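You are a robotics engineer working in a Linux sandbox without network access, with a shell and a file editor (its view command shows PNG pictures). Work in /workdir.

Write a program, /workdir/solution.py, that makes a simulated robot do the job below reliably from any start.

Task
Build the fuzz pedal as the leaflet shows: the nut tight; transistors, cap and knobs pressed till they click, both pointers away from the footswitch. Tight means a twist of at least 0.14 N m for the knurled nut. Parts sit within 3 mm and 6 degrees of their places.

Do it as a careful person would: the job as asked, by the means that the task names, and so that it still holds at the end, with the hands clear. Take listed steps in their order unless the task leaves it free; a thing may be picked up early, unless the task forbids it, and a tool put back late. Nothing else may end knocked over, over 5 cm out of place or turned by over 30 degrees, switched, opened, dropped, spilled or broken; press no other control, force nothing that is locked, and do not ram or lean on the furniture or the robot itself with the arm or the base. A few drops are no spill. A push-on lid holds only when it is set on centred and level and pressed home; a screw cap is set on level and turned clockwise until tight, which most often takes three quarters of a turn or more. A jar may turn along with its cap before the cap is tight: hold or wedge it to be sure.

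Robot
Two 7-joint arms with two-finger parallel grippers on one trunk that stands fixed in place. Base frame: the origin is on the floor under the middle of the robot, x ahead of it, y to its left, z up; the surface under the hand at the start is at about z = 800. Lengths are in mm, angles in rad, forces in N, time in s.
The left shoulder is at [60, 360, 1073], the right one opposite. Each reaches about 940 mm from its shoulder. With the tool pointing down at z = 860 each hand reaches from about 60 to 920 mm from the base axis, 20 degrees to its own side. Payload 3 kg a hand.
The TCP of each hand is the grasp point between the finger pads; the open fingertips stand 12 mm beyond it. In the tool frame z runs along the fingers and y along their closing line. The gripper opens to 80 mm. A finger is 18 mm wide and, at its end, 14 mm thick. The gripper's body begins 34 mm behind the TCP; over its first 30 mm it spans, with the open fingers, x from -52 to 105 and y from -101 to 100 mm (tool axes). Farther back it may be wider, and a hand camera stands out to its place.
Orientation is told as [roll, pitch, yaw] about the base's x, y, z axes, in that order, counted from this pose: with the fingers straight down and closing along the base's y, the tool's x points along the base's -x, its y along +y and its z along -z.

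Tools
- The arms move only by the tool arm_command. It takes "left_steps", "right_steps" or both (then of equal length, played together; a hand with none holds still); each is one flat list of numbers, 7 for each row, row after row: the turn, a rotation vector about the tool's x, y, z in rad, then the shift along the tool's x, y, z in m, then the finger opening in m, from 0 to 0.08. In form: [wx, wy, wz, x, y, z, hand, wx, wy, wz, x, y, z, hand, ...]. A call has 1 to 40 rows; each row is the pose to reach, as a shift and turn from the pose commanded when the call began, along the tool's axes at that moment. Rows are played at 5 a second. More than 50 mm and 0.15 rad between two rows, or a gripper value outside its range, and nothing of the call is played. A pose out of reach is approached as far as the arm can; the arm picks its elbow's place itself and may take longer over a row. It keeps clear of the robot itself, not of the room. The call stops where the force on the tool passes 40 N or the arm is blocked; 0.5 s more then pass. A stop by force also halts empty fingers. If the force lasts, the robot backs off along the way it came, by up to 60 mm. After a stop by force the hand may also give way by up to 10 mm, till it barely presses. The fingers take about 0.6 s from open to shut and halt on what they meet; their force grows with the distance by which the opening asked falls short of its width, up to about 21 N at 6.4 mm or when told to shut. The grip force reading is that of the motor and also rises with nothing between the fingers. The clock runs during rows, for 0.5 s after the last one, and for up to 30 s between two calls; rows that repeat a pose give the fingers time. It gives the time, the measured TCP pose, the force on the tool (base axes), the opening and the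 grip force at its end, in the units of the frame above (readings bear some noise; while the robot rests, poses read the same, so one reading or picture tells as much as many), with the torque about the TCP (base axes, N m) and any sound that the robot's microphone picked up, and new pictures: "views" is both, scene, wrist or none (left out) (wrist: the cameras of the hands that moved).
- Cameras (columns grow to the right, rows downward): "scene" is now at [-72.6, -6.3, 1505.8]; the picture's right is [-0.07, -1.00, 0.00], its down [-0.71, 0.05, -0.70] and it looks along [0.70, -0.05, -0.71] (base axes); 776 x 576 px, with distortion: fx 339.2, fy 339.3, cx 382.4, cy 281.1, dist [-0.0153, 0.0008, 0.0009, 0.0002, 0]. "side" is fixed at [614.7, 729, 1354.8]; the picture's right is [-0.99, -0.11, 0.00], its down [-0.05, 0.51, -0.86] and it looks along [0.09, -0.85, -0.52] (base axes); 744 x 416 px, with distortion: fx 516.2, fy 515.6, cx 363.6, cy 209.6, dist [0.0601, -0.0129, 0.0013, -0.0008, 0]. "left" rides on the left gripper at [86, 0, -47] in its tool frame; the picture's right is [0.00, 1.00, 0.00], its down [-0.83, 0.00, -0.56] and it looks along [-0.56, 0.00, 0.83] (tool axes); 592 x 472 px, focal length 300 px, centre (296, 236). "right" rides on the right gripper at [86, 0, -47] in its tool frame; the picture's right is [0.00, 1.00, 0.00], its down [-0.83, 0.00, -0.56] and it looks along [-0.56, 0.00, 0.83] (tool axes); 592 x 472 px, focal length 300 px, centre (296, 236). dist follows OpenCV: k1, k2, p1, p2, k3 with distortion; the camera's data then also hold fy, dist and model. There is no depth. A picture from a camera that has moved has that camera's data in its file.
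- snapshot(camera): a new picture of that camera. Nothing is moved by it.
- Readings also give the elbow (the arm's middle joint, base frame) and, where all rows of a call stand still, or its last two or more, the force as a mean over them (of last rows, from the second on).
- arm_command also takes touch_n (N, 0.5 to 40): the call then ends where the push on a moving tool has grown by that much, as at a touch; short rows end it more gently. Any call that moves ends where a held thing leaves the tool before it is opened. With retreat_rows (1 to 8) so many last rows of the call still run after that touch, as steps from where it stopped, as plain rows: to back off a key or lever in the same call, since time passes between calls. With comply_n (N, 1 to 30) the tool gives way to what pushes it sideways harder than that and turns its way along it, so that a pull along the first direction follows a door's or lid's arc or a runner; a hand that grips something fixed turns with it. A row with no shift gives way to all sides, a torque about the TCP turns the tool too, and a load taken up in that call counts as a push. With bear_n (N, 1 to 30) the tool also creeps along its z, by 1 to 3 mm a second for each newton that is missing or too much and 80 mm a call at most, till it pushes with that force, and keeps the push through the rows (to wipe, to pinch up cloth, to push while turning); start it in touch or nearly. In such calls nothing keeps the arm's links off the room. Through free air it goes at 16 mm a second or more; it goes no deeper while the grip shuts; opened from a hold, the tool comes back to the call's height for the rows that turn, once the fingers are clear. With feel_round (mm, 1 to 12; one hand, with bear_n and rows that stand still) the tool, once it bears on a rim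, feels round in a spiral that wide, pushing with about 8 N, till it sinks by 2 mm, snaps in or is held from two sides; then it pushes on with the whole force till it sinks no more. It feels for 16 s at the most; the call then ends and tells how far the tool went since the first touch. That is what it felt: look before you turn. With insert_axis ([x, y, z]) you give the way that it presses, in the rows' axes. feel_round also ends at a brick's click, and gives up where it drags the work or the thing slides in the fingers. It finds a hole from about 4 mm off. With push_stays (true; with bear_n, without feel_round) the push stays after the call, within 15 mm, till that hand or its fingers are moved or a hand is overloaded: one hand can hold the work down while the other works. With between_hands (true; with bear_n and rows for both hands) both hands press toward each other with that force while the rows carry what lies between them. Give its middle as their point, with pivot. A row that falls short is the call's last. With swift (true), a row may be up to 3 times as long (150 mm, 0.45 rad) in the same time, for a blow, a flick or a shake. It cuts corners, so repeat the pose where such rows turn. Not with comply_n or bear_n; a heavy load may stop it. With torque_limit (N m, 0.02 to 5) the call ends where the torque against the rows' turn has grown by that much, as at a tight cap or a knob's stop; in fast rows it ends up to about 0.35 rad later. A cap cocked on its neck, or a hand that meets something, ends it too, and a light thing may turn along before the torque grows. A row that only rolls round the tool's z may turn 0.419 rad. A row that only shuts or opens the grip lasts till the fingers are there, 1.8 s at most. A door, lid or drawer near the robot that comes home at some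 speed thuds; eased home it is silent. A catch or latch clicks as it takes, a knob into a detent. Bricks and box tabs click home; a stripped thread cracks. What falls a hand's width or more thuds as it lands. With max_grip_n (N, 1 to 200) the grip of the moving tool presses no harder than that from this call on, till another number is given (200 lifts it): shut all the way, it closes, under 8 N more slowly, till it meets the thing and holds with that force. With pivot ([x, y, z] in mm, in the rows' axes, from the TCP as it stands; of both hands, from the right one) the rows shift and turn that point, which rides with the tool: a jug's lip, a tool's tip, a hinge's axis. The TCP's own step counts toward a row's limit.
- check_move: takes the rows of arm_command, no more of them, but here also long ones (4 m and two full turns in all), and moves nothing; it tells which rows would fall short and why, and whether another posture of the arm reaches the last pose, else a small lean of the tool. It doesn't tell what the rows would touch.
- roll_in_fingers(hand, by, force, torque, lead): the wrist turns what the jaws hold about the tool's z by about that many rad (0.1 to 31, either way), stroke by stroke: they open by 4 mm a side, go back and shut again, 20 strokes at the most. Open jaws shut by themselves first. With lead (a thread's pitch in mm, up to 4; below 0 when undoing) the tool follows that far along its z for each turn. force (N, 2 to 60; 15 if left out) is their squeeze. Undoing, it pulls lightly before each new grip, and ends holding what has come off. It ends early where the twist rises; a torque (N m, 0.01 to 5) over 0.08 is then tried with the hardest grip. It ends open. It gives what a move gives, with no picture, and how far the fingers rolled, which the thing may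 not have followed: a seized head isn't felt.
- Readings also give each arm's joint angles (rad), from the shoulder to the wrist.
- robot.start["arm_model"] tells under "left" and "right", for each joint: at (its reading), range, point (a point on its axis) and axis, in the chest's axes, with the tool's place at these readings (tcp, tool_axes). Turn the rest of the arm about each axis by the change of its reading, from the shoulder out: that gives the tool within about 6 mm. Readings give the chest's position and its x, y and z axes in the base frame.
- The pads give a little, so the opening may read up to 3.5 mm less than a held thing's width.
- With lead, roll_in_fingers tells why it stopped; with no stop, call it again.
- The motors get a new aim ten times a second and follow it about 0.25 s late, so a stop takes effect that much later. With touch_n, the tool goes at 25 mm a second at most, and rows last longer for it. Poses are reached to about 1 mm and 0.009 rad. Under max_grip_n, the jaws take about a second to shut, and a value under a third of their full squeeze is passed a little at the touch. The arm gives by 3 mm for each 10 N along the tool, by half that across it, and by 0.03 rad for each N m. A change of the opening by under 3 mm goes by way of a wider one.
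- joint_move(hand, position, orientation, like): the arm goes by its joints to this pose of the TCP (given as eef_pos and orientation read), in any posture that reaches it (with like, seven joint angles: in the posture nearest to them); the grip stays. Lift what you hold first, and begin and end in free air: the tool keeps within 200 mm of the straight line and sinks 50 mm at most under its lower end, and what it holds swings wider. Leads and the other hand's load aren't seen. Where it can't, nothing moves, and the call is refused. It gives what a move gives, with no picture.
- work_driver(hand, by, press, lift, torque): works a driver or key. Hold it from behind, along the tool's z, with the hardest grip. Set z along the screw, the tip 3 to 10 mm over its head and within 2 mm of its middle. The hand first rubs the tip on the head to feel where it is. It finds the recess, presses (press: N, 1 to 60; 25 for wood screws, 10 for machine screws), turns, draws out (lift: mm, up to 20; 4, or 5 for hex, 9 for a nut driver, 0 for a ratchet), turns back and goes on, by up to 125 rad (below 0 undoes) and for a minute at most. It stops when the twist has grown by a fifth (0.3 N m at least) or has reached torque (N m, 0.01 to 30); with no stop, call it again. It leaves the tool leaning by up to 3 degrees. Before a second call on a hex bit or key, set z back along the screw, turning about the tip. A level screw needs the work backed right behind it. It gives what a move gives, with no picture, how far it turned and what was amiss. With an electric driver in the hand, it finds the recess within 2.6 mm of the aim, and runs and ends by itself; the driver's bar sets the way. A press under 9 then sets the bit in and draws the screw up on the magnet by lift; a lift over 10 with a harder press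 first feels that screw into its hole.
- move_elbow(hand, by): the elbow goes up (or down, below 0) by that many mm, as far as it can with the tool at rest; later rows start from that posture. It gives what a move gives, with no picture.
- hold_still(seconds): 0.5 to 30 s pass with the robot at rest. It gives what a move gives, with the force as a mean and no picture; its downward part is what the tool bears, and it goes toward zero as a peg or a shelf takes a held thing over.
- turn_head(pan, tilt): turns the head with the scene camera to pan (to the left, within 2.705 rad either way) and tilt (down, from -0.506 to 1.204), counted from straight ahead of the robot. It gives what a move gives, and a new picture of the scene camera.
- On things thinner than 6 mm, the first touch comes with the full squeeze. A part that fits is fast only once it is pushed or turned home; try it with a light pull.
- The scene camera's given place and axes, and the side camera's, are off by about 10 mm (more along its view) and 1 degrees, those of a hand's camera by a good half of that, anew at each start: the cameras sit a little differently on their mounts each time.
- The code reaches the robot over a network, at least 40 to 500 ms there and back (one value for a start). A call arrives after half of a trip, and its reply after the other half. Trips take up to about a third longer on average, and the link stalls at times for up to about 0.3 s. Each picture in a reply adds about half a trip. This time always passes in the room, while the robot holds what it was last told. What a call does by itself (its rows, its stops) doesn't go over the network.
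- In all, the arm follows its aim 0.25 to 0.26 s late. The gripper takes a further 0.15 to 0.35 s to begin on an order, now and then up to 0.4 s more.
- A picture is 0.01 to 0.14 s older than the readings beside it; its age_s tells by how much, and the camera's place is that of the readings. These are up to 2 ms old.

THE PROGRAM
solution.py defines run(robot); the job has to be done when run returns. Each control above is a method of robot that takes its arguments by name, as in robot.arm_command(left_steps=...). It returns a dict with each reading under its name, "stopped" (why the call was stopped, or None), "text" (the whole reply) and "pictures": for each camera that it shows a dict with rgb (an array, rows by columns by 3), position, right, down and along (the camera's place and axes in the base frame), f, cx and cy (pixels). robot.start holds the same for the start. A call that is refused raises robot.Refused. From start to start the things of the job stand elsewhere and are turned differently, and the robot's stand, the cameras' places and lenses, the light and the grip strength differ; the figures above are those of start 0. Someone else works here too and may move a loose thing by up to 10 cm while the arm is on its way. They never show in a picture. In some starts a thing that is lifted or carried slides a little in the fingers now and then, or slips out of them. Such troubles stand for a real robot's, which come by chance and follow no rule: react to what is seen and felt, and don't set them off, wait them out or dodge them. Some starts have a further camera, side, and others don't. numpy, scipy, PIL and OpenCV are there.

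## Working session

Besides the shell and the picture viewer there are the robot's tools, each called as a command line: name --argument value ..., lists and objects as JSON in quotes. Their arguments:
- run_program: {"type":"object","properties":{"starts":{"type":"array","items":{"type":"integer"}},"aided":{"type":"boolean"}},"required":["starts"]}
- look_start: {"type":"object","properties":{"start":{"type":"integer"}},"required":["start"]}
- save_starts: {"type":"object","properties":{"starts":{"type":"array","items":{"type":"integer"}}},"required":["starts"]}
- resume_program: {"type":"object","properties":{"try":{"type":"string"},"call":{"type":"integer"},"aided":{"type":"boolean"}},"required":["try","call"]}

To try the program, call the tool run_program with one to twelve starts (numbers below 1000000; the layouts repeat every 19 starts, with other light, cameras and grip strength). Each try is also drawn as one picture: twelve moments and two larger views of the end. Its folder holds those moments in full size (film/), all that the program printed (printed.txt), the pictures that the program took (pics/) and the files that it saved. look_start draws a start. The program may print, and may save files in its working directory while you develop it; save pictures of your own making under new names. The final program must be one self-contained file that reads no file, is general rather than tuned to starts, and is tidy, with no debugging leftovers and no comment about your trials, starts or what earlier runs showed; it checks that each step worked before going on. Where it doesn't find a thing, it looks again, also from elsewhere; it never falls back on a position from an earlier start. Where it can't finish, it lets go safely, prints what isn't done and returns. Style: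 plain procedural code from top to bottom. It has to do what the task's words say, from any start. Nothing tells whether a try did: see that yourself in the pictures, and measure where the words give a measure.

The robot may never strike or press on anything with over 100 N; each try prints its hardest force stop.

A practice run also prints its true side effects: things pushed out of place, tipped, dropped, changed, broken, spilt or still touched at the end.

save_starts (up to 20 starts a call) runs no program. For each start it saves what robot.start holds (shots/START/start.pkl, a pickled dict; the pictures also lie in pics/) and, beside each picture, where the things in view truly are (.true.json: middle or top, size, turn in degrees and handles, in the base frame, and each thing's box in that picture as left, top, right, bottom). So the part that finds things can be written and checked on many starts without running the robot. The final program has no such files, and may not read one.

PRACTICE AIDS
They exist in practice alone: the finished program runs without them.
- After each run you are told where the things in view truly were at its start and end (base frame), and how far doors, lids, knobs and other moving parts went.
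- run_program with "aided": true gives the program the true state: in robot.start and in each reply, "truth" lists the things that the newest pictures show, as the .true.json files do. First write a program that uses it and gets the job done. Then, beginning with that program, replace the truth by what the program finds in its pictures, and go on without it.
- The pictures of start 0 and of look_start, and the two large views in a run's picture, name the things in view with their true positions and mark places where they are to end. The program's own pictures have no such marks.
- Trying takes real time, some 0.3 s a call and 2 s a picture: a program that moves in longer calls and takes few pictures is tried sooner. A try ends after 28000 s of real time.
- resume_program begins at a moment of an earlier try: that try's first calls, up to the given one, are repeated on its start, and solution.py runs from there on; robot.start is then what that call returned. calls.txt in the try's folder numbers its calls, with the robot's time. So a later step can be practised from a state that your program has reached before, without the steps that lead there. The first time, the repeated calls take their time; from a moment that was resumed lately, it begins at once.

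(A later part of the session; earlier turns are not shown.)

```bash
cd /workdir; cat src/40_models.py src/50_fit.py
```

```text
# ---------------------------------------------------------------- shapes of the kit

def lathe(colour, profile, x=0.0, y=0.0):
    """A round convex solid from (diameter, height) pairs."""
    return colour, np.vstack([ring_points(diameter / 2, z, 24) for diameter, z in profile]) + [x, y, 0]


def drum(colour, diameter, bottom, top, x=0.0, y=0.0):
    return lathe(colour, ((diameter, bottom), (diameter, top)), x, y)


def block(colour, xs, ys, zs):
    return colour, np.array(list(itertools.product(xs, ys, zs)), float)


def shape(solids, spacing):
    """Bounding planes, edge pieces and surface points of a set of convex solids."""
    planes, edges, skin, colours = [], [], [], []
    random = np.random.default_rng(0)
    for colour, corners in solids:
        hull = ConvexHull(corners)
        normals = hull.equations[:, :3]
        planes.append(np.unique(hull.equations.round(5), axis=0))
        for face, k in itertools.product(range(len(normals)), range(3)):
            other = hull.neighbors[face, k]
            if other > face and normals[face] @ normals[other] < 0.9999:
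                a, b = corners[np.delete(hull.simplices[face], k)]
                count = int(np.linalg.norm(b - a) / spacing) + 1
                edges += [(a + (b - a) * (i + 0.5) / count, (b - a) / count, normals[face], normals[other]) for i in range(count)]
        triangles = corners[hull.simplices]
        areas = np.cumsum(np.linalg.norm(np.cross(*np.swapaxes(triangles[:, 1:] - triangles[:, :1], 0, 1)), axis=1) / 2)
        for face in np.searchsorted(areas, np.arange(spacing ** 2, areas[-1], 2 * spacing ** 2)):
            skin.append((random.dirichlet((1, 1, 1)) @ triangles[face], normals[face]))
            colours.append(colour)
    corners = np.vstack([corners for _, corners in solids])
    return {'solids': solids, 'planes': np.vstack(planes), 'firsts': np.cumsum([0] + [len(p) for p in planes[:-1]]),
            'edges': np.array(edges), 'skin': np.array(skin), 'colours': np.array(colours), 'spacing': spacing,
            'corners': corners, 'middle': (corners.min(0) + corners.max(0)) / 2, 'size': np.ptp(corners, axis=0)}


def knob_solids(colour, pointer):
    return [drum(colour, 22.6, 0, 2.8), lathe(colour, ((20.4, 1), (19.2, 16.3))),
            block(pointer, (1, 11), (-0.8, 0.8), (16.7, 16.9)), drum('black', 6.4, -0.08, 0.5)]


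SWITCH_X, CRADLE_X, BOARD_X, COVER_Z = -60.0, -28.0, 32.5, 7.9
SOCKET_X, POT_X, PAIR_Y = -15.5, 21.5, (14.4, -14.4)
SHAPES = {
    'mat': shape([block('wood', (-100, 100), (-260, 260), (-12, 0))], 12),
    'sheet': shape([block('teal', (-92, 92), (-252, 252), (-1, 0))], 12),
    'base': shape([block('steel', (-78, 78), (-30, 30), (6.6, 7.2)), block('black', (-60, 60), (-12, 12), (0, 7)),
                   block('blue', (-68.8, -51.2), (-8.8, 8.8), (7, 38.3)),
                   drum('steel', 12, 37, 52, SWITCH_X), lathe('steel', ((6, 51), (6, 65), (2.7, 68)), SWITCH_X),
                   block('black', (-41.2, -13.3), (-24.3, 24.3), (7, 7.7))]
                  + [block('black', (x - 1.2, x + 1.2), (-20, 20), (7, 13)) for x in (-43.7, -12.3)]
                  + [drum('brass', 7.8, 7, 13.2, x, y) for x, y in ((2, 0), (35, 0), (58, 17), (58, -17))]
                  + [lathe('brass', ((4, 13), (4, 19.7), (1.5, 21.5)), x) for x in (2, 35)], 3.0),
    'board': shape([block('green', (-37.6, 37.6), (-24.1, 24.1), (0, 1))]
                   + [drum('black', 5.3, 0.5, 1.08, x) for x in (-30.6, 2.5)]
                   + [solid for y in PAIR_Y for solid in (
                       drum('cream', 12.3, 0.5, 8, SOCKET_X, y), drum('black', 4.9, 7, 8.08, SOCKET_X, y),
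                       drum('steel', 16.7, 0.5, 12.7, POT_X, y), drum('brass', 7, 12, 15, POT_X, y),
                       lathe('steel', ((6.1, 14), (6.1, 36.5), (2.5, 40)), POT_X, y))], 2.5),
    'cover': shape([block('orange', (-77, 77), (-29, 29), (0, 33.7)), drum('black', 13.1, 33, 33.78, SWITCH_X)]
                   + [drum('black', 7.6, 33, 33.78, BOARD_X + POT_X, y) for y in PAIR_Y], 3.5),
    'battery': shape([block('black', (-23.8, 21.3), (-12.7, 12.7), (0, 15.6)), block('yellow', (8, 21.4), (-12.8, 12.8), (15.5, 15.9))]
                     + [block('steel', (21, 24.5), (y - 3, y + 3), (6, 11)) for y in (-6.4, 6.4)], 2.0),
    'transistor': shape([lathe('brass', ((2.5, 0), (4.2, 1), (4.2, 6))), drum('tin', 11.2, 5.6, 6.2), drum('tin', 9.2, 6, 16)], 1.0),
    'nut': shape([drum('brass', 22.2, 0, 9.6), drum('black', 12.5, -0.08, 9.68)], 1.5),
    'cap': shape([lathe('grey', ((22.1, 0), (22.1, 9.2), (19.8, 11.1), (8, 12.7))), drum('black', 6.4, -0.08, 1)], 1.5),
    'cream knob': shape(knob_solids('cream', 'black'), 1.5),
    'blue knob': shape(knob_solids('blue', 'cream'), 1.5)}
SHAPES['base and cover'] = shape(SHAPES['base']['solids']
                                 + [(colour, corners + COVER_Z * UP) for colour, corners in SHAPES['cover']['solids']], 3.0)


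def first_hit(model, pose, starts, ends):
    """The share of each line from start to end at which it enters the model; 1 where it doesn't."""
    planes = (model['planes'] @ inverse(pose)).astype(np.float32)
    start, end = (np.asarray(points, np.float32) @ planes[:, :3].T + (planes[:, 3] + 0.03) for points in (starts, ends))
    entering = start - end > 1e-4
    crossing = start / np.where(entering, start - end, np.minimum(start - end, -1e-4))
    enters = np.maximum.reduceat(np.where(entering, crossing, 0), model['firsts'], 1)
    leaves = np.minimum.reduceat(np.where(entering, 1, crossing), model['firsts'], 1)
    return np.where(enters < leaves, enters, 1).min(1)


def shape_of(name):
    return SHAPES[name.rstrip(' 12')]


def middle_of(name, pose=None):
    return apply(state['parts'][name] if pose is None else pose, [shape_of(name)['middle']])[..., 0, :]


def tilt_of(pose):
    return angle_between(pose[..., :3, 2], UP)


# ---------------------------------------------------------------- fitting shapes to pictures

FINGER = shape([block('black', (-9.5, 9.5), (-0.3, 15.5), (-5, TIP + 0.5)), block('black', (-11, 11), (6, 28), (-60, -4.5))], 50)
SLIDING = (99, 99, 0.01, 1e-4, 1e-4, 9)
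LEVEL = (99, 99, 99, 1e-4, 1e-4, 9)
WIDE = (4, 2.5, 1.5, 1, 0.7)
MAT_TINT = np.array([4.14, -0.21, 0.05])
# Against the mat: log brightness and its spread, the two ends of a range of (log r/g, log b/g), and its width.
COLOURS = {'teal': (0, 0.35, (0, 0), (0.05, 0), 0.055), 'wood': (0.5, 0.6, (0.38, -0.32), (0.56, -0.56), 0.06),
           'steel': (0.5, 0.7, (0.2, -0.04), (0.3, -0.18), 0.05), 'grey': (-0.25, 0.45, (0.21, -0.05), (0.3, -0.17), 0.05),
           'black': (-0.8, 0.55, (0.22, -0.03), (0.35, -0.25), 0.08), 'cream': (0.9, 0.5, (0.24, -0.17), (0.32, -0.33), 0.04),
           'blue': (0, 0.7, (0, 0.25), (-0.55, 0.55), 0.12), 'green': (0.2, 0.45, (0, -0.28), (-0.7, -0.68), 0.08),
           'orange': (0.4, 0.55, (0.68, -0.6), (0.88, -1.35), 0.08), 'brass': (0.2, 0.7, (0.4, -0.62), (0.58, -1.15), 0.07),
           'yellow': (0.9, 0.35, (0.33, -0.55), (0.42, -1.7), 0.06), 'tin': (0.5, 0.5, (0.2, -0.04), (0.38, -0.3), 0.05)}


def sample(image, pixels):
    pixels = np.asarray(pixels, np.float32)
    flat = pixels.reshape(len(pixels), -1, 2)
    return cv2.remap(image, flat, None, cv2.INTER_LINEAR, borderMode=cv2.BORDER_REPLICATE).reshape(pixels.shape[:-1] + (-1,))


def tones(rgb):
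    red, green, blue = np.moveaxis(np.log(rgb.astype(np.float32) + 6), -1, 0)
    return np.stack([green, red - green, blue - green], -1)


def likeness(rgb, hand, colour):
    """How surely each pixel has this colour and not that of the wood or the mat, from 0 to 1."""
    tone = tones(rgb) - state['tint'][hand].astype(np.float32)
    fits = {}
    for name in {colour, 'wood', 'teal'}:
        level, spread, first, last, breadth = COLOURS[name]
        span, chroma = np.float32(np.subtract(last, first)), tone[..., 1:] - np.float32(first)
        off = chroma - np.clip(chroma @ span / (span @ span), 0, 1)[..., None] * span
        fits[name] = np.exp(-0.5 * (((tone[..., 0] - level) / spread) ** 2 + (off[..., 0] ** 2 + off[..., 1] ** 2) / breadth ** 2))
    return fits[colour] / (sum(fits.values()) + 0.04)


def in_sight(view, points, name):
    """Which points lie in the picture with neither a finger nor another part in front of them."""
    eye, pixels = camera(view)[:3, 3], project(view, points)
    shown = ((pixels > 3) & (pixels < np.array(view['rgb'].shape[1::-1]) - 4)).all(1)
    screens = [(shape_of(other), pose) for other, pose in state['parts'].items() if other not in name]
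    rays = unit(points - eye)
    for model, pose in screens + [(FINGER, pose) for pose in view['fingers']]:
        middle = pose[:3, :3] @ model['middle'] + pose[:3, 3] - eye
        behind = shown & (middle @ middle - (rays @ middle) ** 2 < model['size'] @ model['size'] / 4)
        if behind.any():
            shown[behind] = first_hit(model, pose, [eye], points[behind] + 0.6 * UP) == 1
    return shown


def outline(model, eye):
    """The model's edges as an eye in its own frame sees them: points, directions and lengths."""
    point, piece, first, second = np.swapaxes(model['edges'], 0, 1)
    ray = eye - point
    faces = (np.einsum('ij,ij->i', first, ray) > 0) * 1 + (np.einsum('ij,ij->i', second, ray) > 0)
    keep = np.flatnonzero((faces == 1) | ((faces == 2) & (np.einsum('ij,ij->i', first, second) < 0.5)))
    keep = keep[first_hit(model, np.eye(4), [eye], point[keep]) == 1]
    along = np.sum(piece[keep] * unit(ray[keep]), 1)
    lengths = np.sqrt(np.maximum(np.sum(piece[keep] ** 2, 1) - along ** 2, 0))
    return point[keep], piece[keep], lengths * np.where(faces[keep] == 1, 1, 0.7)


def surface(model, eye):
    """The model's surface as an eye in its own frame sees it: points, colours and areas."""
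    point, normal = np.swapaxes(model['skin'], 0, 1)
    facing = np.einsum('ij,ij->i', normal, unit(eye - point))
    keep = np.flatnonzero(facing > 0.15)
    keep = keep[first_hit(model, np.eye(4), [eye], point[keep]) == 1]
    return point[keep], model['colours'][keep], facing[keep] * 2 * model['spacing'] ** 2


def eye_in(pose, view):
    return pose[:3, :3].T @ (camera(view)[:3, 3] - pose[:3, 3])


def shown_edges(view, name, pose):
    points, pieces, lengths = outline(shape_of(name), eye_in(pose, view))
    shown = in_sight(view, apply(pose, points), name)
    return points[shown], pieces[shown], lengths[shown]


def nearest_edges(view, pose, points, pieces, reach):
    """For each edge piece: its normal in the picture, how far along it the best edge lies, and how clear that is (0 to 1)."""
    pixels = project(view, apply(pose, points))
    along = unit(project(view, apply(pose, points + 0.1 * pieces)) - pixels)
    normals = along[:, ::-1] * [1, -1]
    count = int(np.ceil(4 * reach)) + 3
    steps = 0.5 * np.arange(-count, count + 1)
    spots = pixels[:, None, None] + steps[:, None, None] * normals[:, None, None] + along[:, None, None] * [[-1], [0], [1]]
    profile = sample(view['rgb'], spots).mean(2)
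    slope = np.linalg.norm(profile[:, 3:] - profile[:, :-3], axis=2)
    before, middle, after = slope[:, :-2], slope[:, 1:-1], slope[:, 2:]
    steps = steps[2:-3] + 0.25 + np.clip(0.25 * (after - before) / np.maximum(2 * middle - before - after, 1e-3), -0.25, 0.25)
    clearness = middle / (middle + 6 + 0.15 * profile.mean((1, 2))[:, None]) * (middle >= np.maximum(before, after))
    best = np.arange(len(steps)), np.argmax(clearness ** 2 * np.exp(-0.5 * (steps / reach) ** 2), 1)
    return normals, steps[best], clearness[best]


def refine(name, start, views, reaches=(2.5, 1.5, 1, 0.7), spreads=(99,) * 6, axes=np.eye(4)):
    """Moves the part's model till its edges lie on those of the pictures.

    The six spreads (shifts and turns along the given axes) hold it near its starting pose."""
    pose, frame = start, axes.copy()
    for reach in reaches:
        edges = [shown_edges(view, name, pose) for view in views]
        for _ in range(2):
            frame[:3, 3] = middle_of(name, pose)
            back = np.r_[(middle_of(name, start) - frame[:3, 3]) @ frame[:3, :3], turn_of(start @ inverse(pose)) @ frame[:3, :3]]
            rows, errors = [np.diag([0.3] * 3 + [3.0] * 3), np.diag(np.divide(1, spreads))], [np.zeros(6), back / spreads]
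            for view, (points, pieces, lengths) in zip(views, edges):
                if len(points) > 4:
                    normals, distances, clearness = nearest_edges(view, pose, points, pieces, reach)
                    placed = apply(pose, points)
                    nudged = project(view, placed + 0.1 * frame[:3, :3].T[:, None]) - project(view, placed)
                    pulls = 10 * np.sum(nudged * normals, 2).T
                    weights = np.sqrt(lengths) * clearness / (1 + (distances / reach) ** 2)
                    rows.append(np.c_[pulls, np.cross(apply(inverse(frame), placed), pulls)] * weights[:, None])
                    errors.append(distances * weights)
            step = np.linalg.lstsq(np.vstack(rows), np.concatenate(errors), rcond=None)[0]
            pose = frame @ pose_of(step[:3], step[3:]) @ inverse(frame) @ pose
    return pose


def agreement(name, pose, views):
    """How well the pictures bear out the part at this pose: the share of its edges that they show, the share of its
    surface that has the right colour, the weight of all this evidence, and the share of its brass that looks like brass."""
    model = shape_of(name)
    edges, areas = np.array([0, 5.0]), {colour: np.array([0, 1.0]) for colour in {'brass', *model['colours']}}
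    for view in views:
        points, pieces, lengths = shown_edges(view, name, pose)
        if len(points) > 4:
            _, distances, clearness = nearest_edges(view, pose, points, pieces, 0.8)
            edges += [np.minimum(2 * clearness, 1) * np.exp(-0.5 * (distances / 0.7) ** 2) @ lengths, lengths.sum()]
        points, colours, patches = surface(model, eye_in(pose, view))
        shown = in_sight(view, apply(pose, points), name)
        for colour in set(colours[shown]):
            these = shown & (colours == colour)
            found = likeness(sample(view['rgb'], project(view, apply(pose, points[these]))), view['hand'], colour)
            areas[colour] += [found @ patches[these], patches[these].sum()]
    area = sum(areas.values())
    weight = edges @ [1, -0.45] + area @ [1, -0.3] / (2 * model['spacing'])
    return np.divide(*edges), np.divide(*area), weight, np.divide(*areas['brass'])
```

```bash
cd /workdir; cat src/60_find.py src/65_track.py
```

```text
# ---------------------------------------------------------------- finding the parts

LYING = 1.665


def ground_under(points):
    local = np.abs(apply(inverse(state['parts']['mat']), points))
    return np.where((local[..., 0] < 100) & (local[..., 1] < 260), MAT_Z, TABLE_Z)


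def colour_spots(name, views, centre, extent, count, taken=()):
    """The places (and turns) round the centre where the pictures show a lone patch of the part's colour and size,
    outside the parts that are named as taken."""
    model = shape_of(name)
    commonest = max(sorted(set(model['colours'])), key=list(model['colours']).count)
    colours = {'mat': ['teal'], 'battery': ['black', 'yellow', 'cream']}.get(name, [commonest])
    length, breadth, height = model['size']
    step = float(np.clip(min(length, breadth) / 12, 1.5, 5))
    grid = np.stack(np.meshgrid(*[np.arange(-half, half, step) for half in extent], [0.0], indexing='ij'), -1)[:, :, 0] + centre
    lift = {'mat': 0, 'base': 8, 'board': 10, 'cover': 30}.get(name, 0.6 * height)
    grid[..., 2] = MAT_Z if name == 'mat' else ndimage.median_filter(state['support'][cells(grid)], int(16 / step)) + lift
    total, seen = np.zeros((2,) + grid.shape[:2], np.float32)
    for view in views:
        pixels = project(view, grid)
        free = (sample(open_pixels(view), pixels)[..., 0] > 250) * (250 / np.linalg.norm(grid - camera(view)[:3, 3], axis=2)) ** 3
        total += free * np.max([likeness(sample(view['rgb'], pixels), view['hand'], colour) for colour in colours], 0)
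        seen += free
    yaws = np.arange(0, np.pi, np.pi / 24) if max(length, breadth) > 30 else np.zeros(1)
    half = int((np.hypot(length, breadth) / 2 + 10) / step)
    offsets = np.stack(np.meshgrid(*[np.arange(-half, half + 1) * step] * 2, [0.0], indexing='ij'), -1)[:, :, 0]
    scores = []
    for yaw in yaws:
        local = np.abs(apply(spin(-yaw), offsets))
        if len(yaws) > 1:
            outside, sectors = np.maximum(local[..., 0] - length / 2, local[..., 1] - breadth / 2), [True]
        else:
            outside = np.linalg.norm(local, axis=2) - breadth / 2
            sectors = [np.cos(heading(offsets) - angle) ** 2 > 0.75 for angle in np.arange(6) * np.pi / 6]
        inside, rings = outside < 0, [(outside > 3) & (outside < 10) & sector for sector in sectors]
        scores.append(np.min([cv2.filter2D(total / (seen + 0.3), -1, np.float32(inside / inside.sum() - ring / ring.sum()))
                              for ring in rings], 0))
    best = np.max(scores, 0) * (state['clutter'][cells(grid)] < TALL_Z)
    for other in taken:
        local = np.abs(apply(inverse(state['parts'][other]), grid) - shape_of(other)['middle'])[..., :2]
        best[(local < shape_of(other)['size'][:2] / 2 + 2).all(2)] = 0
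    spots = []
    while len(spots) < count and best.max() > 0.06:
        at = np.unravel_index(np.argmax(best), best.shape)
        spots.append(pose_of(grid[at]) @ spin(yaws[np.argmax(np.array(scores)[:, at[0], at[1]])]))
        best[np.linalg.norm(grid - grid[at], axis=2) < max(0.8 * breadth, 14)] = 0
    return spots


def find_mat(views):
    """Finds the work mat by the blue-green sheet on it, and takes that colour as each camera's reference."""
    for spot in colour_spots('mat', views, np.array([700.0, 0, 0]), (350, 600), 1):
        pose = spot @ spin(np.pi * (spot[0, 0] < 0))
        pose = refine('sheet', pose, views, (12, 8, 5, 3, 2, 1), SLIDING)
        points = apply(pose, box_points((-80, 80), (-240, 240), (0, 0), 12))
        for hand in HANDS:
            colours = np.vstack([sample(view['rgb'], project(view, points))[in_sight(view, points, 'mat')]
                                 for view in views if view['hand'] == hand])
            state['tint'][hand] = np.median(tones(colours[likeness(colours, hand, 'teal') > 0.3]), 0)
        state['parts']['mat'] = pose


def edge_and_colour_maps(view, name, centre, radius, blur):
    """A patch of the picture as maps of edge direction and of each of the part's colours; blank where it is hidden."""
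    eye = camera(view)
    distance = np.linalg.norm(centre - eye[:3, 3])
    aim = unit(centre - eye[:3, 3])
    across = unit(np.cross(eye[:3, 1], aim))
    axes = np.array([across, np.cross(aim, across)])
    steps = np.arange(-radius, radius, 0.6 * blur)
    points = centre + steps[None, :, None] * axes[0] + steps[:, None, None] * axes[1]
    softened = cv2.GaussianBlur(view['rgb'], (0, 0), max(0.3 * blur * view['lens'][0, 0] / distance, 0.3))
    rgb = sample(softened, project(view, points)).astype(np.float32)
    coarse = points[::3, ::3] - eye[:3, 3]
    coarse = eye[:3, 3] + coarse * np.minimum((centre[2] - eye[2, 3]) / coarse[..., 2:], 1)
    shown = cv2.resize(np.float32(in_sight(view, coarse.reshape(-1, 3), name)).reshape(coarse.shape[:2]), rgb.shape[:2])
    dx, dy = cv2.Sobel(rgb, -1, 1, 0, scale=0.25), cv2.Sobel(rgb, -1, 0, 1, scale=0.25)
    strength = (dx * dx + dy * dy).sum(2) + (4 + 0.12 * rgb.mean(2)) ** 2
    maps = {'edge': np.dstack([(dy * dy - dx * dx).sum(2) / strength, -2 * (dx * dy).sum(2) / strength])}
    maps.update({colour: likeness(rgb, view['hand'], colour)[..., None] - 0.3 for colour in set(shape_of(name)['colours'])})
    maps = {key: cv2.GaussianBlur(np.float32(image * shown[..., None]), (0, 0), 1.0) for key, image in maps.items()}

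    def pixels(places):
        rays = places - eye[:3, 3]
        return np.float32((rays @ axes.T * distance / (rays @ aim)[:, None] + radius) / (0.6 * blur))
    return maps, pixels


def search(name, poses, shifts, views, blur):
    """The poses, each moved by the shift that suits the pictures best, the best first."""
    model = shape_of(name)
    centre = middle_of(name, poses).mean(0) + shifts.mean(0)
    radius = np.linalg.norm(model['size']) / 2 + np.linalg.norm(shifts - shifts.mean(0), axis=1).max() + 6
    scores = np.zeros((len(poses), len(shifts)))
    for view in views:
        maps, pixels = edge_and_colour_maps(view, name, centre, radius, blur)
        moves = (pixels(centre + shifts) - pixels(centre[None]))[:, None]
        for score, pose in zip(scores, poses):
            points, pieces, lengths = outline(model, eye_in(pose, view))
            spots = pixels(apply(pose, points))
            angles = 2 * heading(pixels(apply(pose, points + pieces)) - spots)
            weights = np.float32(np.c_[np.cos(angles), np.sin(angles)] * lengths[:, None])
            score += sample(maps['edge'], spots + moves).reshape(len(shifts), -1) @ weights.ravel()
            points, colours, areas = surface(model, eye_in(pose, view))
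            for colour in set(colours):
                these = colours == colour
                found = sample(maps[colour], pixels(apply(pose, points[these])) + moves)[..., 0]
                score += found @ areas[these] / (2 * model['spacing'])
    return (pose_of(shifts[scores.argmax(1)]) @ poses)[np.argsort(-scores.max(1))]


def resting_turns(name, yaw):
    """The ways in which the part may lie."""
    around = np.arange(24) * np.pi / 12
    if name in ('base', 'board', 'cover', 'battery'):
        yaws = around if name == 'battery' else yaw + np.add.outer([0, np.pi], [-0.14, -0.07, 0, 0.07, 0.14]).ravel()
        tilts = ((0, 0), (0.35, 0), (-0.35, 0), (0, 0.35), (0, -0.35), (np.pi / 2, 0), (-np.pi / 2, 0), (np.pi, 0))
        return (spin(yaws)[:, None] @ pose_of(turn=np.c_[tilts, [0] * 8][:1 if name == 'base' else 8])).reshape(-1, 4, 4)
    tilts = pitch(np.array([0.4, 0.75, np.pi / 2] if name == 'nut' else [0.4, 0.75, 1.65, 2.5]))
    tilted = (spin(around)[:, None] @ tilts).reshape(-1, 4, 4)
    return np.concatenate([spin(around if 'knob' in name else around[:1]), tilted] + [DOWN[None]] * (name != 'nut'))


def grid_of(xs, ys, zs):
    return np.array(list(itertools.product(xs, ys, zs)), float)


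def rested(name, pose, tilt, views):
    """The fit of a part that stands level or lies at this tilt: on the ground, if it is near it."""
    model = shape_of(name)
    axis = np.cross(UP, pose[:3, 2])
    turn = pose_of(turn=unit(axis) * (tilt - tilt_of(pose))) @ pose_of(turn=turn_of(pose))
    pose = pose_of(middle_of(name, pose)) @ turn @ pose_of(-model['middle'])
    gap = apply(pose, model['corners'])[:, 2].min() - state['support'][cells(middle_of(name, pose))]
    if abs(gap) < 2:
        return refine(name, raised(pose, -gap), views, spreads=SLIDING)
    return refine(name, pose, views, spreads=LEVEL)


def judged(name, pose, views):
    """The agreement of a loose part. It counts less as far as the part would lie within what is known to be under it.

    A transistor that isn't upright is told from other metal things by its brass peg."""
    edges, colours, weight, brass = agreement(name, pose, views)
    skin = apply(pose, shape_of(name)['skin'][:, 0])
    buried = np.mean(state['support'][cells(skin)] > skin[:, 2] + 2)
    peg = (min(0.5 * brass, 0.2) - 0.08) * (name in TRANSISTORS and tilt_of(pose) > 0.3)
    return edges + peg - 0.5 * buried, colours, weight - 2 * buried * abs(weight)


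def best_fit(name, poses, views, guesses):
    """Fits the guesses, the first few poses that differ from each other, and the first of each tilt.

    Returns the best fit and its agreement with the pictures."""
    axes = slice(2, 3) if shape_of(name)['size'].max() < 30 else slice(0, 3)
    fits, tilts = [], []
    while len(poses):
        fits.append(refine(name, poses[0], views, WIDE))
        tilts.append(tilt_of(poses[0]))
        poses = poses[np.abs(poses - poses[0])[:, :3, axes].max((1, 2)) > 0.28]
        if len(fits) >= 3:
            poses = poses[np.abs(np.subtract.outer(tilt_of(poses), tilts)).min(1) > 0.5]
    fits += [refine(name, pose, views, WIDE) for pose in guesses]
    pose, mark = max(((pose, judged(name, pose, views)) for pose in fits), key=lambda fit: fit[1][2])
    for tilt in (0, LYING) if 'transistor' in name else (0,):
        if abs(tilt_of(pose) - tilt) < 0.2:
            resting = rested(name, pose, tilt, views)
            resting_mark = judged(name, resting, views)
            if resting_mark[0] > mark[0] - 0.1:
                return resting, resting_mark
    return pose, mark


def fit_at(name, spot, views, *guesses):
    """The part's pose near a spot on the bench or at a guessed pose, and how well the pictures bear it out."""
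    model = shape_of(name)
    grounds = np.sort(state['support'][cells(spot[:3, 3] + ring_points(model['size'].max() / 2, 0, 12))])[:-2]
    if name in ('base', 'cover'):
        level = pose_of(np.r_[spot[:2, 3], np.median(grounds)]) @ spin(np.arange(48) * np.pi / 24)
        spot = search(name, level, grid_of(range(-30, 31, 5), range(-30, 31, 5), [0]), views[::2], 5)[0]
    blur = float(np.clip(model['size'].max() / 15, 1.2, 2.5))
    poses = resting_turns(name, heading(spot[:3, 0])) @ pose_of(-model['middle'])
    lowest = apply(poses, model['corners'])[..., 2].min(1)
    poses = pose_of(np.c_[np.tile(spot[:2, 3], (len(poses), 1)), grounds.min() - lowest]) @ poses
    offsets = np.arange(-5, 6) * blur
    lifts = np.arange(0, np.ptp(grounds) + (10 if name in ('board', 'battery') else 4), 2.9)
    return best_fit(name, search(name, poses, grid_of(offsets, offsets, lifts), views[::2], blur), views, guesses)


def true_to_pointer(pose, views):
    """A knob's pose, turned so that the line on its top runs as the pictures show it."""
    turns = np.arange(-0.4, 0.4, 0.005)
    strip = grid_of(np.linspace(-3.2, 3.2, 17), np.linspace(-2.2, 2.2, 23), [0])
    points = apply(pose @ pose_of((5.2, 0, 16.8)) @ spin(turns), strip)
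    sharpness = 0
    for view in views:
        profiles = sample(view['rgb'].astype(np.float32), project(view, points)).reshape(len(turns), 17, 23, 3).mean(1)
        sharpness += np.sum(np.diff(profiles, axis=1) ** 2, (1, 2))
    return pose @ spin(turns[np.argmax(ndimage.gaussian_filter1d(sharpness, 6))])


def best_views(name, centre, views, count=5):
    """The nearest pictures that show the place freely."""
    points = centre + ring_points(shape_of(name)['size'].max() / 2.5, 0, 8)
    costs = [np.linalg.norm(camera(view)[:3, 3] - centre) / (in_sight(view, points, name).mean() ** 2 + 0.01) for view in views]
    return [views[i] for i in np.argsort(costs)[:count]]


# ---------------------------------------------------------------- keeping track of the parts

# In the leaflet's order: what each part sits on, its pose there, how much higher it rests before it is
# pressed or screwed home, and the height above that from which it has to be well centred.
SEATS = {'board': ('base', pose_of((BOARD_X, 0, 14.1)), 0, 9),
         'transistor 1': ('board', pose_of((SOCKET_X, PAIR_Y[0], 3)), 5, 2.5),
         'transistor 2': ('board', pose_of((SOCKET_X, PAIR_Y[1], 3)), 5, 2.5),
         'battery': ('base', pose_of((CRADLE_X, -0.3, 7.9)) @ spin(np.pi / 2), 0, 7),
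         'cover': ('base', pose_of((0, 0, COVER_Z)), 0, 14),
         'nut': ('base', pose_of((SWITCH_X, 0, 42)), 6, 6),
         'cap': ('base', pose_of((SWITCH_X, 0, 60)), 1, 8),
         'cream knob': ('board', pose_of((POT_X, PAIR_Y[0], 29.9)), 1, 10),
         'blue knob': ('board', pose_of((POT_X, PAIR_Y[1], 29.9)), 1, 10)}
TRANSISTORS = ('transistor 1', 'transistor 2')
PRESSED_ON = ('cap', 'cream knob', 'blue knob')
ANY_TURN = TRANSISTORS + ('nut', 'cap')
SEARCH_ORDER = ('base', 'cover', 'board', 'blue knob', 'cream knob', 'nut', 'cap', 'battery') + TRANSISTORS
STATIONS = ((-30, -130, 0), (130, -130, 0), (130, 170, 0), (-30, 170, 0))
PLAY = (0.3, 0.3, 0.05, 0.003, 0.003, 0.01)


def seat_of(name):
    """Where the part rests when it is set on, before any pressing or screwing."""
    host, pose, loose, _ = SEATS[name]
    return state['parts'][host] @ raised(pose, loose)


def doubts_at(name, place):
    """How often a close look has failed to show such a part at this place."""
    return sum(model is shape_of(name) and np.linalg.norm(doubted - place) < 14 for model, doubted in state['doubts'])


def find(name, views, around=None):
    """Searches these pictures for a part, on the whole bench or round one place, and there on the pedal too.

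    Places far from the mat or where a close look has failed count less, and so do leaning poses."""
    state['parts'].pop(name, None)
    update_heights()
    others = [other for other in state['parts'] if other != 'mat']
    if around is None:
        spots = colour_spots(name, views, apply(state['parts']['mat'], [(50, 0, 0)])[0], (220, 420), 24, others)
    else:
        spots = colour_spots(name, views, around, (150, 150), 8, [other for other in others if shape_of(other)['size'].max() < 30])
    best, found = 0.42, None
    for rank, spot in enumerate(spots):
        pose, marks = fit_at(name, spot, best_views(name, spot[:3, 3], views))
        place = middle_of(name, pose)
        leaning = min(tilt_of(pose), abs(tilt_of(pose) - LYING)) > 0.2
        remote = max(np.linalg.norm(place - middle_of('mat')) - 320, 0)
        score = min(marks[0], 0.35 + marks[1]) - 0.1 * doubts_at(name, place) - 0.06 * leaning - 0.001 * remote
        log('   spot', name, place.round(), int(np.degrees(tilt_of(pose))), np.round(marks, 2))  #DBG
        if score > best and all(np.linalg.norm(middle_of(other) - place) > 8 for other in others):
            best, found = score, pose
        if best > 0.68 - 0.005 * rank:
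            break
    if found is not None:
        state['parts'][name] = found
    return found is not None


def survey(robot, earlier=()):
    """Looks over the whole bench and finds all parts that aren't fitted yet. Returns the pictures.

    Earlier pairs of the same scene serve to calibrate the cameras and to complete the map."""
    pairs = list(earlier)
    for station in apply(state['parts']['mat'], STATIONS):
        pairs += look(robot, station + state['random'].uniform(-30, 30, 3) * [1, 1, 0] * (not earlier), 235)
    views = sum(pairs, [])
    if earlier:
        calibrate(views)
        for view in views:
            view.pop('layer', None)
    wanted = [name for name in SEARCH_ORDER if name not in state['fitted'] or name not in state['parts']]
    for name in wanted:
        state['parts'].pop(name, None)
    for name in wanted:
        find(name, views)
    if earlier:
        state['clutter'][:] = 0
    note_clutter(pairs)
    log('survey', [(name[:4], *middle_of(name).round().astype(int), int(np.degrees(tilt_of(state['parts'][name])))) if name in state['parts'] else name for name in wanted])  #DBG
    dump('survey', pairs=pairs)  #DBG
    return views


def look_closely(robot, name):
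    """Measures the pose of a loose part. Tells whether it is where it was thought to be.

    A transistor has to show more clearly on the pedal, where much is like it. Where the search keeps coming
    back to a free place of the right colour, fainter edges will do."""
    known, centre = state['parts'][name], middle_of(name)
    pairs = look(robot, centre, 115 + 0.35 * shape_of(name)['size'].max(), name)
    views = sum(pairs, [])
    pose, marks = known, (0, 0)
    update_heights(without=name)
    for _ in range(2 * (len(pairs) == 2)):
        start = middle_of(name, pose)
        pose, marks = fit_at(name, pose_of(start) @ spin(heading(pose[:3, 0])), views, pose)
        if np.linalg.norm(middle_of(name, pose) - start) < 3:
            break
    log(' locate', name, middle_of(name, pose).round(1), 'tilt', int(np.degrees(tilt_of(pose))), 'yaw', round(np.degrees(heading(pose[:3, 0])), 1), np.round(marks, 2), 'off', (middle_of(name, pose) - centre).round(1), truth(name))  #DBG
    dump('locate', name=name, pairs=pairs, pose=pose)  #DBG
    aboard = state['support'][cells(middle_of(name, pose))] > MAT_Z + 1
    leeway = -0.06 * (name in TRANSISTORS) if aboard else 0.035 * min(doubts_at(name, centre), 2) * (marks[1] > 0.5)
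    if marks[0] < 0.48 - leeway or marks[1] < 0.38:
        return False
    state['parts'][name] = true_to_pointer(pose, views) if 'knob' in name and tilt_of(pose) < 0.1 else pose
    note_clutter(pairs, centre)
    return True


def doubt(name):
    """Gives up the place where the part was thought to be."""
    state['doubts'].append((shape_of(name), middle_of(name)))
    del state['parts'][name]


def locate(robot, name):
    """Finds a loose part: where it was, else round the place where it was last seen, else anywhere on the bench."""
    if name in state['parts']:
        if look_closely(robot, name):
            return True
        state['last seen'][name] = middle_of(name)
        doubt(name)
    for around in [state['last seen'][name], None] if name in state['last seen'] else [None]:
        views = survey(robot) if around is None else sum(look(robot, np.r_[around[:2], MAT_Z], 235), [])
        dump('search', name=name, views=views, pose=pose_of(around)) if around is not None else 0  #DBG
        for _ in range(3):
            if name not in state['parts'] and not find(name, views, around):
                break
            if look_closely(robot, name):
                return True
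            doubt(name)
    return False


def sits(name):
    """Whether the part's measured pose is that of its seat."""
    offset = inverse(seat_of(name)) @ state['parts'][name]
    turn = tilt_of(offset) / 2 if name in ANY_TURN else np.linalg.norm(turn_of(offset))
    return np.linalg.norm(offset[:2, 3]) < (1.5 if name in TRANSISTORS else 2.5) and offset[2, 3] < 2.5 and turn < 0.09


def is_home(name):
    """Whether the part has gone down most of the way that it is to be pressed or screwed."""
    return (inverse(seat_of(name)) @ state['parts'][name])[2, 3] < 2.3 - SEATS[name][2]


def measure_fitted(name, views):
    """Renews the pose of a part on the pedal. Tells whether it sits in its place, as far as these pictures can show."""
    known, model = state['parts'][name], shape_of(name)
    if not any(in_sight(view, apply(known, model['corners']), name).mean() > 0.25 for view in views):
        return True
    fits = [refine(name, raised(known, -drop), views, WIDE) for drop in {0, SEATS[name][2]}]
    pose, marks = max(((pose, agreement(name, pose, views)) for pose in fits), key=lambda fit: fit[1][2])
    state['parts'][name] = true_to_pointer(pose, views) if 'knob' in name else pose
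    offset = inverse(seat_of(name)) @ state['parts'][name]
    log(' inspect', name, offset[:3, 3].round(1), np.degrees(turn_of(offset)).round(1), np.round(marks, 2), sits(name), truth(name))  #DBG
    if marks[0] < 0.45 or not sits(name):
        return False
    if not SEATS[name][2]:
        state['parts'][name] = seat_of(name) @ pose_of(offset[:3, 3] * [1, 1, 0], turn_of(offset) * UP)
    return True


def measure_pedal(views, closed):
    """Renews the pose of the base with all that is fitted to it. If it has been moved, it is sought farther off."""
    parts, model, known = state['parts'], 'base and cover' if closed else 'base', state['parts']['base']
    riders = {name: inverse(known) @ parts[name] for name in state['fitted']}
    fits = []
    for extent, reaches in ((0, (9, 6)), (0, ()), (12, (9, 6)), (100, (9, 6))):
        pose = known
        for name in riders:
            del parts[name]
        for size, turn in ((extent, 0.6), (12, 0.1)) * (extent > 0):
            steps = np.arange(-size, size + 1, 3)
            pose = search(model, pose @ spin(np.arange(-turn, turn + 0.01, 0.05)), grid_of(steps, steps, [0]), views[::2], 3)[0]
        parts.update({name: pose @ rider for name, rider in riders.items()})
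        pose = refine(model, pose, views, reaches + WIDE, LEVEL)
        fits.append((min(agreement(model, pose, views)[:2]) - 0.05 * (extent > 0), pose))
        if fits[-1][0] > 0.6:
            break
    _, pose = max(fits, key=lambda fit: fit[0])
    parts.update({name: raised(pose, MAT_Z - pose[2, 3]) @ rider for name, rider in riders.items()})
    log(' assembly', np.round(_, 2), (pose[:3, 3] - known[:3, 3]).round(1), parts['base'][:3, 3].round(1), round(np.degrees(heading(pose[:3, 0])), 1), len(fits), truth('base'))  #DBG
    if closed:
        parts['board'] = refine('board', parts['board'], views, WIDE, PLAY)


def inspect(robot, *names):
    """Renews the pedal's pose from a close look. The named parts, and those that lie loose in the open pedal,
    count as fitted only if they sit in their places."""
    fitted = state['fitted']
    views = sum(look(robot, np.mean([middle_of(name) for name in ('base',) + names[:1]], 0), 150, *names[:1]), [])
    closed = 'cover' in fitted + list(names)
    measure_pedal(views, closed)
    for name in SEATS:
        if name in names or (name in fitted and name not in state['fastened'] and not closed):
            if name in fitted:
                fitted.remove(name)
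            if measure_fitted(name, views):
                fitted.append(name)
    dump('inspect', name=(names or ('base',))[0], views=views, pose=state['parts'][(names or ('base',))[0]])  #DBG
    update_heights()
```

```bash
cd /workdir; cat src/70_grasp.py src/90_main.py
```

```text
# ---------------------------------------------------------------- planning grasps

AWKWARD, IMPOSSIBLE = 15.0, 50.0
RELEASE = 7.5


def patch(xs, zs):
    return grid_of(np.linspace(*xs, 2 + int(np.ptp(xs))), [0], np.linspace(*zs, 2 + int(2 * np.ptp(zs))))


def grip(uses, span, sides, xs, zs, avoid=((0, 0), (99, 99)), frame=np.eye(4), cost=0):
    """A way to hold a part: the pads close along the frame's y, from one of so many sides, on the patch xs by zs,
    and keep off the patch to avoid."""
    middle = [np.mean(xs), 0, np.mean(zs)]
    return {'uses': uses, 'span': span, 'sides': sides, 'frame': frame @ pose_of(middle), 'cost': cost,
            'patch': patch(xs, zs) - middle, 'avoid': patch(*avoid) - middle}


def end_grip(height, radius):
    return grip(['rest'], height, 2, (-radius, radius), (-radius, radius), frame=pose_of((0, 0, height / 2), (np.pi / 2, 0, 0)))


BOTH_USES = ['seat', 'rest']
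GRIPS = {'board': [grip(BOTH_USES, 48.2, 2, (-6, 6), (-1.5, 2.5)), grip(BOTH_USES, 34.9, 2, (POT_X - 3, POT_X + 3), (15, 36))],
         'cover': [grip(BOTH_USES, 58.2, 2, (-7, 7), (17, 32))],
         'battery': [grip(BOTH_USES, 48.3, 2, (-7.5, 7.5), (4, 9), frame=pose_of((0.35, 0, 0)) @ spin(np.pi / 2)),
                     grip(['rest'], 25.6, 2, (-7.5, 7.5), (3, 13))],
         'transistor': [grip(BOTH_USES, 9.2, 720, (0, 0), (8, 16), ((-3.5, 3.5), (5.6, 6.4))),
                        grip(['pass'], 4.2, 720, (0, 0), (1, 3.5), ((-30, 30), (5.6, 7))), end_grip(16, 1.5)],
         'nut': [grip(BOTH_USES, 21.5, 720, (0, 0), (1.5, 9)), end_grip(9.6, 7)],
         'cap': [grip(BOTH_USES, 22, 720, (0, 0), (1.5, 9)), end_grip(12.7, 5)],
         'knob': [grip(BOTH_USES, 19.8, 720, (0, 0), (5, 16), ((-6, 6), (0, 3))), end_grip(16.8, 6)]}
# Side, lean, shift across and along the pads, clearance, two slips of alignment, turn on the seat.
GRASP_BOUNDS = ((-0.1, 1.1), (-np.pi, np.pi), (-8, 8), (0, 14), (5, 14), (-1, 1), (-1, 1), (-3.5, 3.5))


def grips_of(name):
    return next(grips for kind, grips in GRIPS.items() if kind in name)


def pinch(name):
    """A last resort for a small part that has fallen over: the pads close on it from any side, and turn it as they may."""
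    upright = inverse(state['parts'][name]) @ pose_of(middle_of(name))
    return grip(['rest'], shape_of(name)['size'].max() - 1, 720, (-3, 3), (-1, 2), frame=upright, cost=3)


def lean_of(poses):
    return angle_between(poses[..., :3, 2], -UP)


def backed(pose, distance):
    """The pose drawn back upward, square to the closing line, so that the pads slide past what is between them."""
    closing = pose[:3, 1]
    return pose_of(distance * unit(UP - closing * closing[2])) @ pose


def minimise(cost, bounds, effort=12):
    """Improves many random points by trial steps, keeping ever fewer of them. Returns the best as a row, and its cost."""
    random, (low, high) = state['random'], np.transpose(bounds)
    points = random.uniform(low, high, (40 * effort ** 2, len(low)))
    costs = np.concatenate([cost(batch) for batch in np.split(points, effort)])
    for keep in np.geomspace(10 * effort, 1, effort + 2).round().astype(int):
        order = np.argsort(costs)[:keep]
        size = (20 * effort // keep, keep, len(low))
        steps = random.normal(size=size) * 0.1 ** random.uniform(0.7, 2.3, size[:2] + (1,)) * (random.random(size) < 0.5)
        trials = np.clip(points[order] + steps * (high - low), low, high)
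        family, marks = np.vstack([points[None, order], trials]), np.vstack([costs[order], cost(np.vstack(trials)).reshape(-1, keep)])
        points, costs = family[marks.argmin(0), np.arange(keep)], marks.min(0)
    return points, costs[0]


def limit(excess):
    return np.where(excess > 0, IMPOSSIBLE + excess, 0)


def pose_costs(hand, poses, shut, opened):
    """How ill each pose suits a hand whose fingers move between two openings."""
    angles, beyond = solve_joints(hand, poses)
    fingers = np.minimum(*(room_under(apply(poses, finger_points(opening)), [0, 1]) for opening in (shut, opened)))
    body = room_under(apply(poses, BODY_POINTS), [0, 1])
    lacks = np.maximum([beyond + 3, 1 - fingers[0], 2 - body[0], -arm_room(hand, angles)], 0).T
    strain = 0.6 * np.maximum(1.1 - angles[:, 3], 0) + 0.3 * np.maximum(np.abs(angles[:, 6] - MIDDLE_ROLL) - 2.2, 0)
    return (limit(np.maximum(lacks - [4.5, 1, 2, 10], 0).sum(1)) + np.minimum(lacks, 10) @ [0.3, 3, 1.5, 0.5] + strain
            + 0.05 * np.clip(-fingers[1], 0, 10) + 0.1 * np.clip(-body[1], 0, 15))


def landing_costs(name, placed):
    """How ill a part lands from these poses: a transistor is laid on its side, all else stood upright."""
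    return 1.5 * (tilt_of(placed) - LYING * ('transistor' in name)) ** 2


def grasps_of(way, x):
    """For rows of grasp figures: the tool's pose on the part once held and while it closes, the opening, and the hold's cost."""
    side, lean, across, along, clearance = x[:, :5].T
    slips = 0.7 * (x[:, 5:7] - np.clip(x[:, 5:7], -0.5, 0.5))
    frames = way['frame'] @ spin(2 * np.pi * np.round(side * way['sides']) / way['sides'])
    pads = pitch(lean) @ DOWN @ pose_of(np.c_[-across, 0 * across, -along])

    def depth(points):
        across, _, along = np.moveaxis(apply(inverse(pads), points), -1, 0)
        return np.min([9 - np.abs(across), along + 4.5, TIP - along], 0)
    share = np.clip(depth(way['patch']) - 0.5, 0, 1).mean(1)
    slip = np.abs(slips).sum(1)
    costs = (limit(np.maximum(20 * (0.33 - share), depth(way['avoid']).max(1) + 1)) + 1.5 * (1 - share) ** 2 + 0.3 * (1 - share)
             + 0.03 * np.abs(across) + 0.01 * np.abs(along - 5) + 0.04 * (14 - clearance) + 6 * slip + 100 * slip ** 2 + way['cost'])
    closing = frames @ pose_of(turn=np.c_[slips[:, 0], 0 * slip, slips[:, 1]]) @ pads
    return frames @ pads, closing, way['span'] + clearance + 20 * slip, costs


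def holding_costs(name, use, loads):
    """How ill each pose in the hand suits the use, wherever the part is to go."""
    skin = shape_of(name)['skin'][:, 0]
    skin = apply(loads, skin[::len(skin) // 100 + 1])
    costs = limit((-skin[..., 2] - 30 - 0.2 * np.abs(skin[..., 0])).max(1))
    lean = np.arctan2(loads[:, 0, 2], -loads[:, 2, 2])
    if use == 'seat':
        return costs + limit(30 * (np.abs(lean) - 0.7)) + 2 * lean ** 2 + ('knob' in name) * 5 * np.maximum(-lean - 0.1, 0)
    if use == 'pass':
        return costs + limit(30 * (np.abs(np.abs(lean) - 1.8) - 0.4)) + 2 + (lean > 0) * (0.3 + 8 * np.maximum(1.8 - lean, 0))
    leans = np.linspace(-0.44, 0.8, 12)[:, None]
    return costs + 5 + (landing_costs(name, pitch(leans) @ DOWN @ loads) + 0.3 * leans ** 2).min(0)


def seating_poses(name, loads, turns):
    return seat_of(name) @ spin(turns * (name in ANY_TURN)) @ inverse(loads)


def grasp_costs(hand, name, way, use, x):
    pose = state['parts'][name]
    grasps, closing, opening, costs = grasps_of(way, x)
    picks = pose @ closing
    costs += 1.2 * lean_of(picks) ** 2 + 6 * (use == 'seat' and tilt_of(pose) > 0.2 and 'transistor' not in name)
    costs += limit(30 * np.maximum(lean_of(picks) - 1, np.abs(picks[:, 2, 1]) - 0.4))
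    for missed in state['misses']:
        apart = np.sum((picks[:, :3, 3] - missed[:3, 3]) ** 2, 1) / 60 + (1 - (picks[:, :3, 1] @ missed[:3, 1]) ** 2) / 0.1
        costs += 3 * np.exp(-apart)
    live = costs < IMPOSSIBLE
    if live.any():
        costs[live] += holding_costs(name, use, inverse(grasps[live]))
    live = costs < IMPOSSIBLE
    if live.any():
        costs[live] += pose_costs(hand, picks[live], way['span'], opening[live])
    if live.any() and use == 'seat':
        costs[live] += pose_costs(hand, seating_poses(name, inverse(grasps[live]), x[live, 7]), way['span'], way['span'] + RELEASE)
    return costs + 10 * IMPOSSIBLE * ~live


def plan_grasp(name, uses=('seat', 'pass', 'rest')):
    """The best way to take the part: to seat it, else to pass it to the other hand, else to set it down better.

    Where there is none, its cost is IMPOSSIBLE."""
    update_heights(without=name)
    best = {'cost': IMPOSSIBLE}
    ways = grips_of(name) + [pinch(name)] * bool(shape_of(name)['size'].max() < 30 and tilt_of(state['parts'][name]) > 1)
    hands = [hand for hand in HANDS if np.linalg.norm(middle_of(name) - shoulder(hand)) < 990]
    for effort in (12, 24):
        for (use, least), way, hand in itertools.product((('seat', 0), ('pass', 2.2), ('rest', 5.1)), ways, hands):
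            if use in uses and use in way['uses'] and best['cost'] > least + way['cost']:
                x, cost = minimise(lambda x: grasp_costs(hand, name, way, use, x), GRASP_BOUNDS, effort)
                if cost < best['cost']:
                    (grasp,), (closing,), (opening,), _ = grasps_of(way, x)
                    best = dict(cost=cost, hand=hand, use=use, grasp=grasp, closing=closing, span=way['span'], opening=opening)
        if best['cost'] < 10:
            break
    update_heights()
    return best


# ---------------------------------------------------------------- the job

def move_aside(robot, name):
    """Brings a loose part to a roomy place on the mat."""
    for _ in range(5):
        if not locate(robot, name):
            return
        plan = plan_with_room(name, ['rest'])
        log(' ASIDE', name, plan['cost'])  #DBG
        if plan['cost'] > AWKWARD and shove(robot, name):
            continue
        if plan['cost'] >= IMPOSSIBLE:
            return
        if pick(robot, name, plan):
            set_down(robot, plan['hand'])
            return


def fetch_early(robot):
    """Moves the parts that would be hard to reach behind the pedal by the time they are needed."""
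    loose, later = dict(state['parts']), {}
    for name in SEATS:
        if name in loose and name != 'board':
            later[name] = plan_grasp(name)['cost']
        state['parts'][name] = raised(seat_of(name), -SEATS[name][2])
    state['parts'] = loose
    update_heights()
    log(' later', np.round(list(later.values()), 1))  #DBG
    for name, cost in later.items():
        if name in state['parts'] and (cost >= IMPOSSIBLE or (cost > 4 and cost > plan_grasp(name)['cost'] + 1.5)):
            move_aside(robot, name)


def plan_with_room(name, uses=('seat', 'pass', 'rest')):
    """Plans a grasp. If there is none, plans again without the low things seen round the part, which may be false."""
    plan = plan_grasp(name, uses)
    if plan['cost'] >= IMPOSSIBLE:
        near = cv2.dilate(modelled_heights([name]), disc(30)) > TABLE_Z
        state['clutter'][near & (state['clutter'] < MAT_Z + 12)] = 0
        plan = plan_grasp(name, uses)
        log(' NO PLAN', name, plan['cost'])  #DBG
    return plan


def make_room(robot, name):
    """For a part that can't be grasped: moves its nearest loose neighbour away, or else has the part sought anew."""
    gaps = {other: np.linalg.norm(apply(pose, shape_of(other)['edges'][:, 0]) - middle_of(name), axis=1).min()
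            for other, pose in state['parts'].items() if other not in state['fitted'] + ['mat', name]}
    if min(gaps.values(), default=np.inf) < 90:
        move_aside(robot, min(gaps, key=gaps.get))
    else:
        doubt(name)


def fit_part(robot, name, attempt):
    """One attempt to bring a part onto its seat, or at least to a place from which that can be done."""
    if not locate(robot, name):
        return
    if attempt > 0:
        inspect(robot, *[name] * bool(sits(name)))
    if next_step() != (fit_part, name):
        return
    plan = plan_with_room(name)
    log(' plan', name, 'hand' in plan and (plan['hand'], plan['use'], round(plan['cost'], 1), plan['span'], round(plan['opening']), round(np.degrees(lean_of(state['parts'][name] @ plan['closing'])))))  #DBG
    if plan['cost'] > AWKWARD and shove(robot, name):
        return
    if plan['cost'] >= IMPOSSIBLE:
        make_room(robot, name)
    if plan['cost'] >= IMPOSSIBLE or not pick(robot, name, plan):
        return
    hand = hand_over(robot, plan['hand']) if plan['use'] == 'pass' else plan['hand']
    if hand is not None and plan['use'] != 'rest' and insert(robot, hand):
        inspect(robot, name)
    for hand in list(state['held']):
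        set_down(robot, hand)


def look_again(robot, name, attempt):
    """A part that has clicked home can't be taken off again. If it still looks wrong, that is only noted."""
    state['parts'][name] = seat_of(name)
    inspect(robot, name)
    if name not in state['fitted']:
        state['fitted'].append(name)
        state['askew'].add(name)


def press_home(robot, name, attempt):
    """Presses a cap or knob till it clicks; the transistors both at once, since the board would tip under one."""
    names, clicks = TRANSISTORS if name in TRANSISTORS else (name,), state['clicks']
    loose = sum(not is_home(each) for each in names)
    press_down(robot, names, min(20 + 6 * attempt, 32))
    inspect(robot, *names)
    if state['clicks'] >= clicks + max(loose, 1) or (name in TRANSISTORS and all(map(is_home, names))):
        state['fastened'] += names


def tighten_nut(robot, name, attempt):
    tight = turn_nut(robot, max(0.185 - 0.008 * attempt, 0.15))
    inspect(robot, name)
    if tight and is_home(name):
        state['fastened'].append(name)


FASTENINGS = {'transistor 2': press_home, 'nut': tighten_nut, 'cap': press_home, 'cream knob': press_home, 'blue knob': press_home}
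ATTEMPTS = {fit_part: 10, look_again: 10, press_home: 4, tighten_nut: 6}


def next_step():
    """The first step of the leaflet that isn't done: an action and the part's name."""
    for name in SEATS:
        if name not in state['fitted']:
            return look_again if name in state['fastened'] else fit_part, name
        if name in FASTENINGS and name not in state['fastened']:
            return FASTENINGS[name], name
    return None


def build(robot):
    """Does the leaflet's steps in their order. Returns what went wrong, or None."""
    high = overview(robot)
    calibrate(sum(high, []))
    find_mat(sum(high, []))
    if 'mat' not in state['parts']:
        return 'the work mat was not found'
    note_clutter(high)
    survey(robot, high)
    if not any(locate(robot, 'base') for _ in range(3)):
        return 'the base was not found'
    state['parts']['base'][2, 3] = MAT_Z
    fetch_early(robot)
    attempts = {}
    while next_step():
        action, name = step = next_step()
        attempts[step] = attempts.get(step, -1) + 1
        if attempts[step] == ATTEMPTS[action]:
            return f"the {name} could not be {'fitted' if action is fit_part else 'fastened'}"
        log('STEP', action.__name__, name, attempts[step])  #DBG
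        action(robot, name, attempts[step])
    return None


def run(robot):
    start_state(robot)
    try:
        trouble = build(robot)
    except robot.Refused as refusal:
        trouble = f'a move was refused ({refusal})'
    for hand in list(state['held']):
        set_down(robot, hand)
    for hand in HANDS:
        travel(robot, hand, PARKED[hand])
    undone = [name for name in SEATS if name not in state['fitted'] or name in FASTENINGS and name not in state['fastened']]
    print('The pedal is built.' if trouble is None else f"Stopped, as {trouble}. Not done: {', '.join(undone)}.")
    if state['askew']:
        print(f"These have clicked home but look askew: {', '.join(state['askew'])}.")
    log('END', trouble, state['askew'])  #DBG
```

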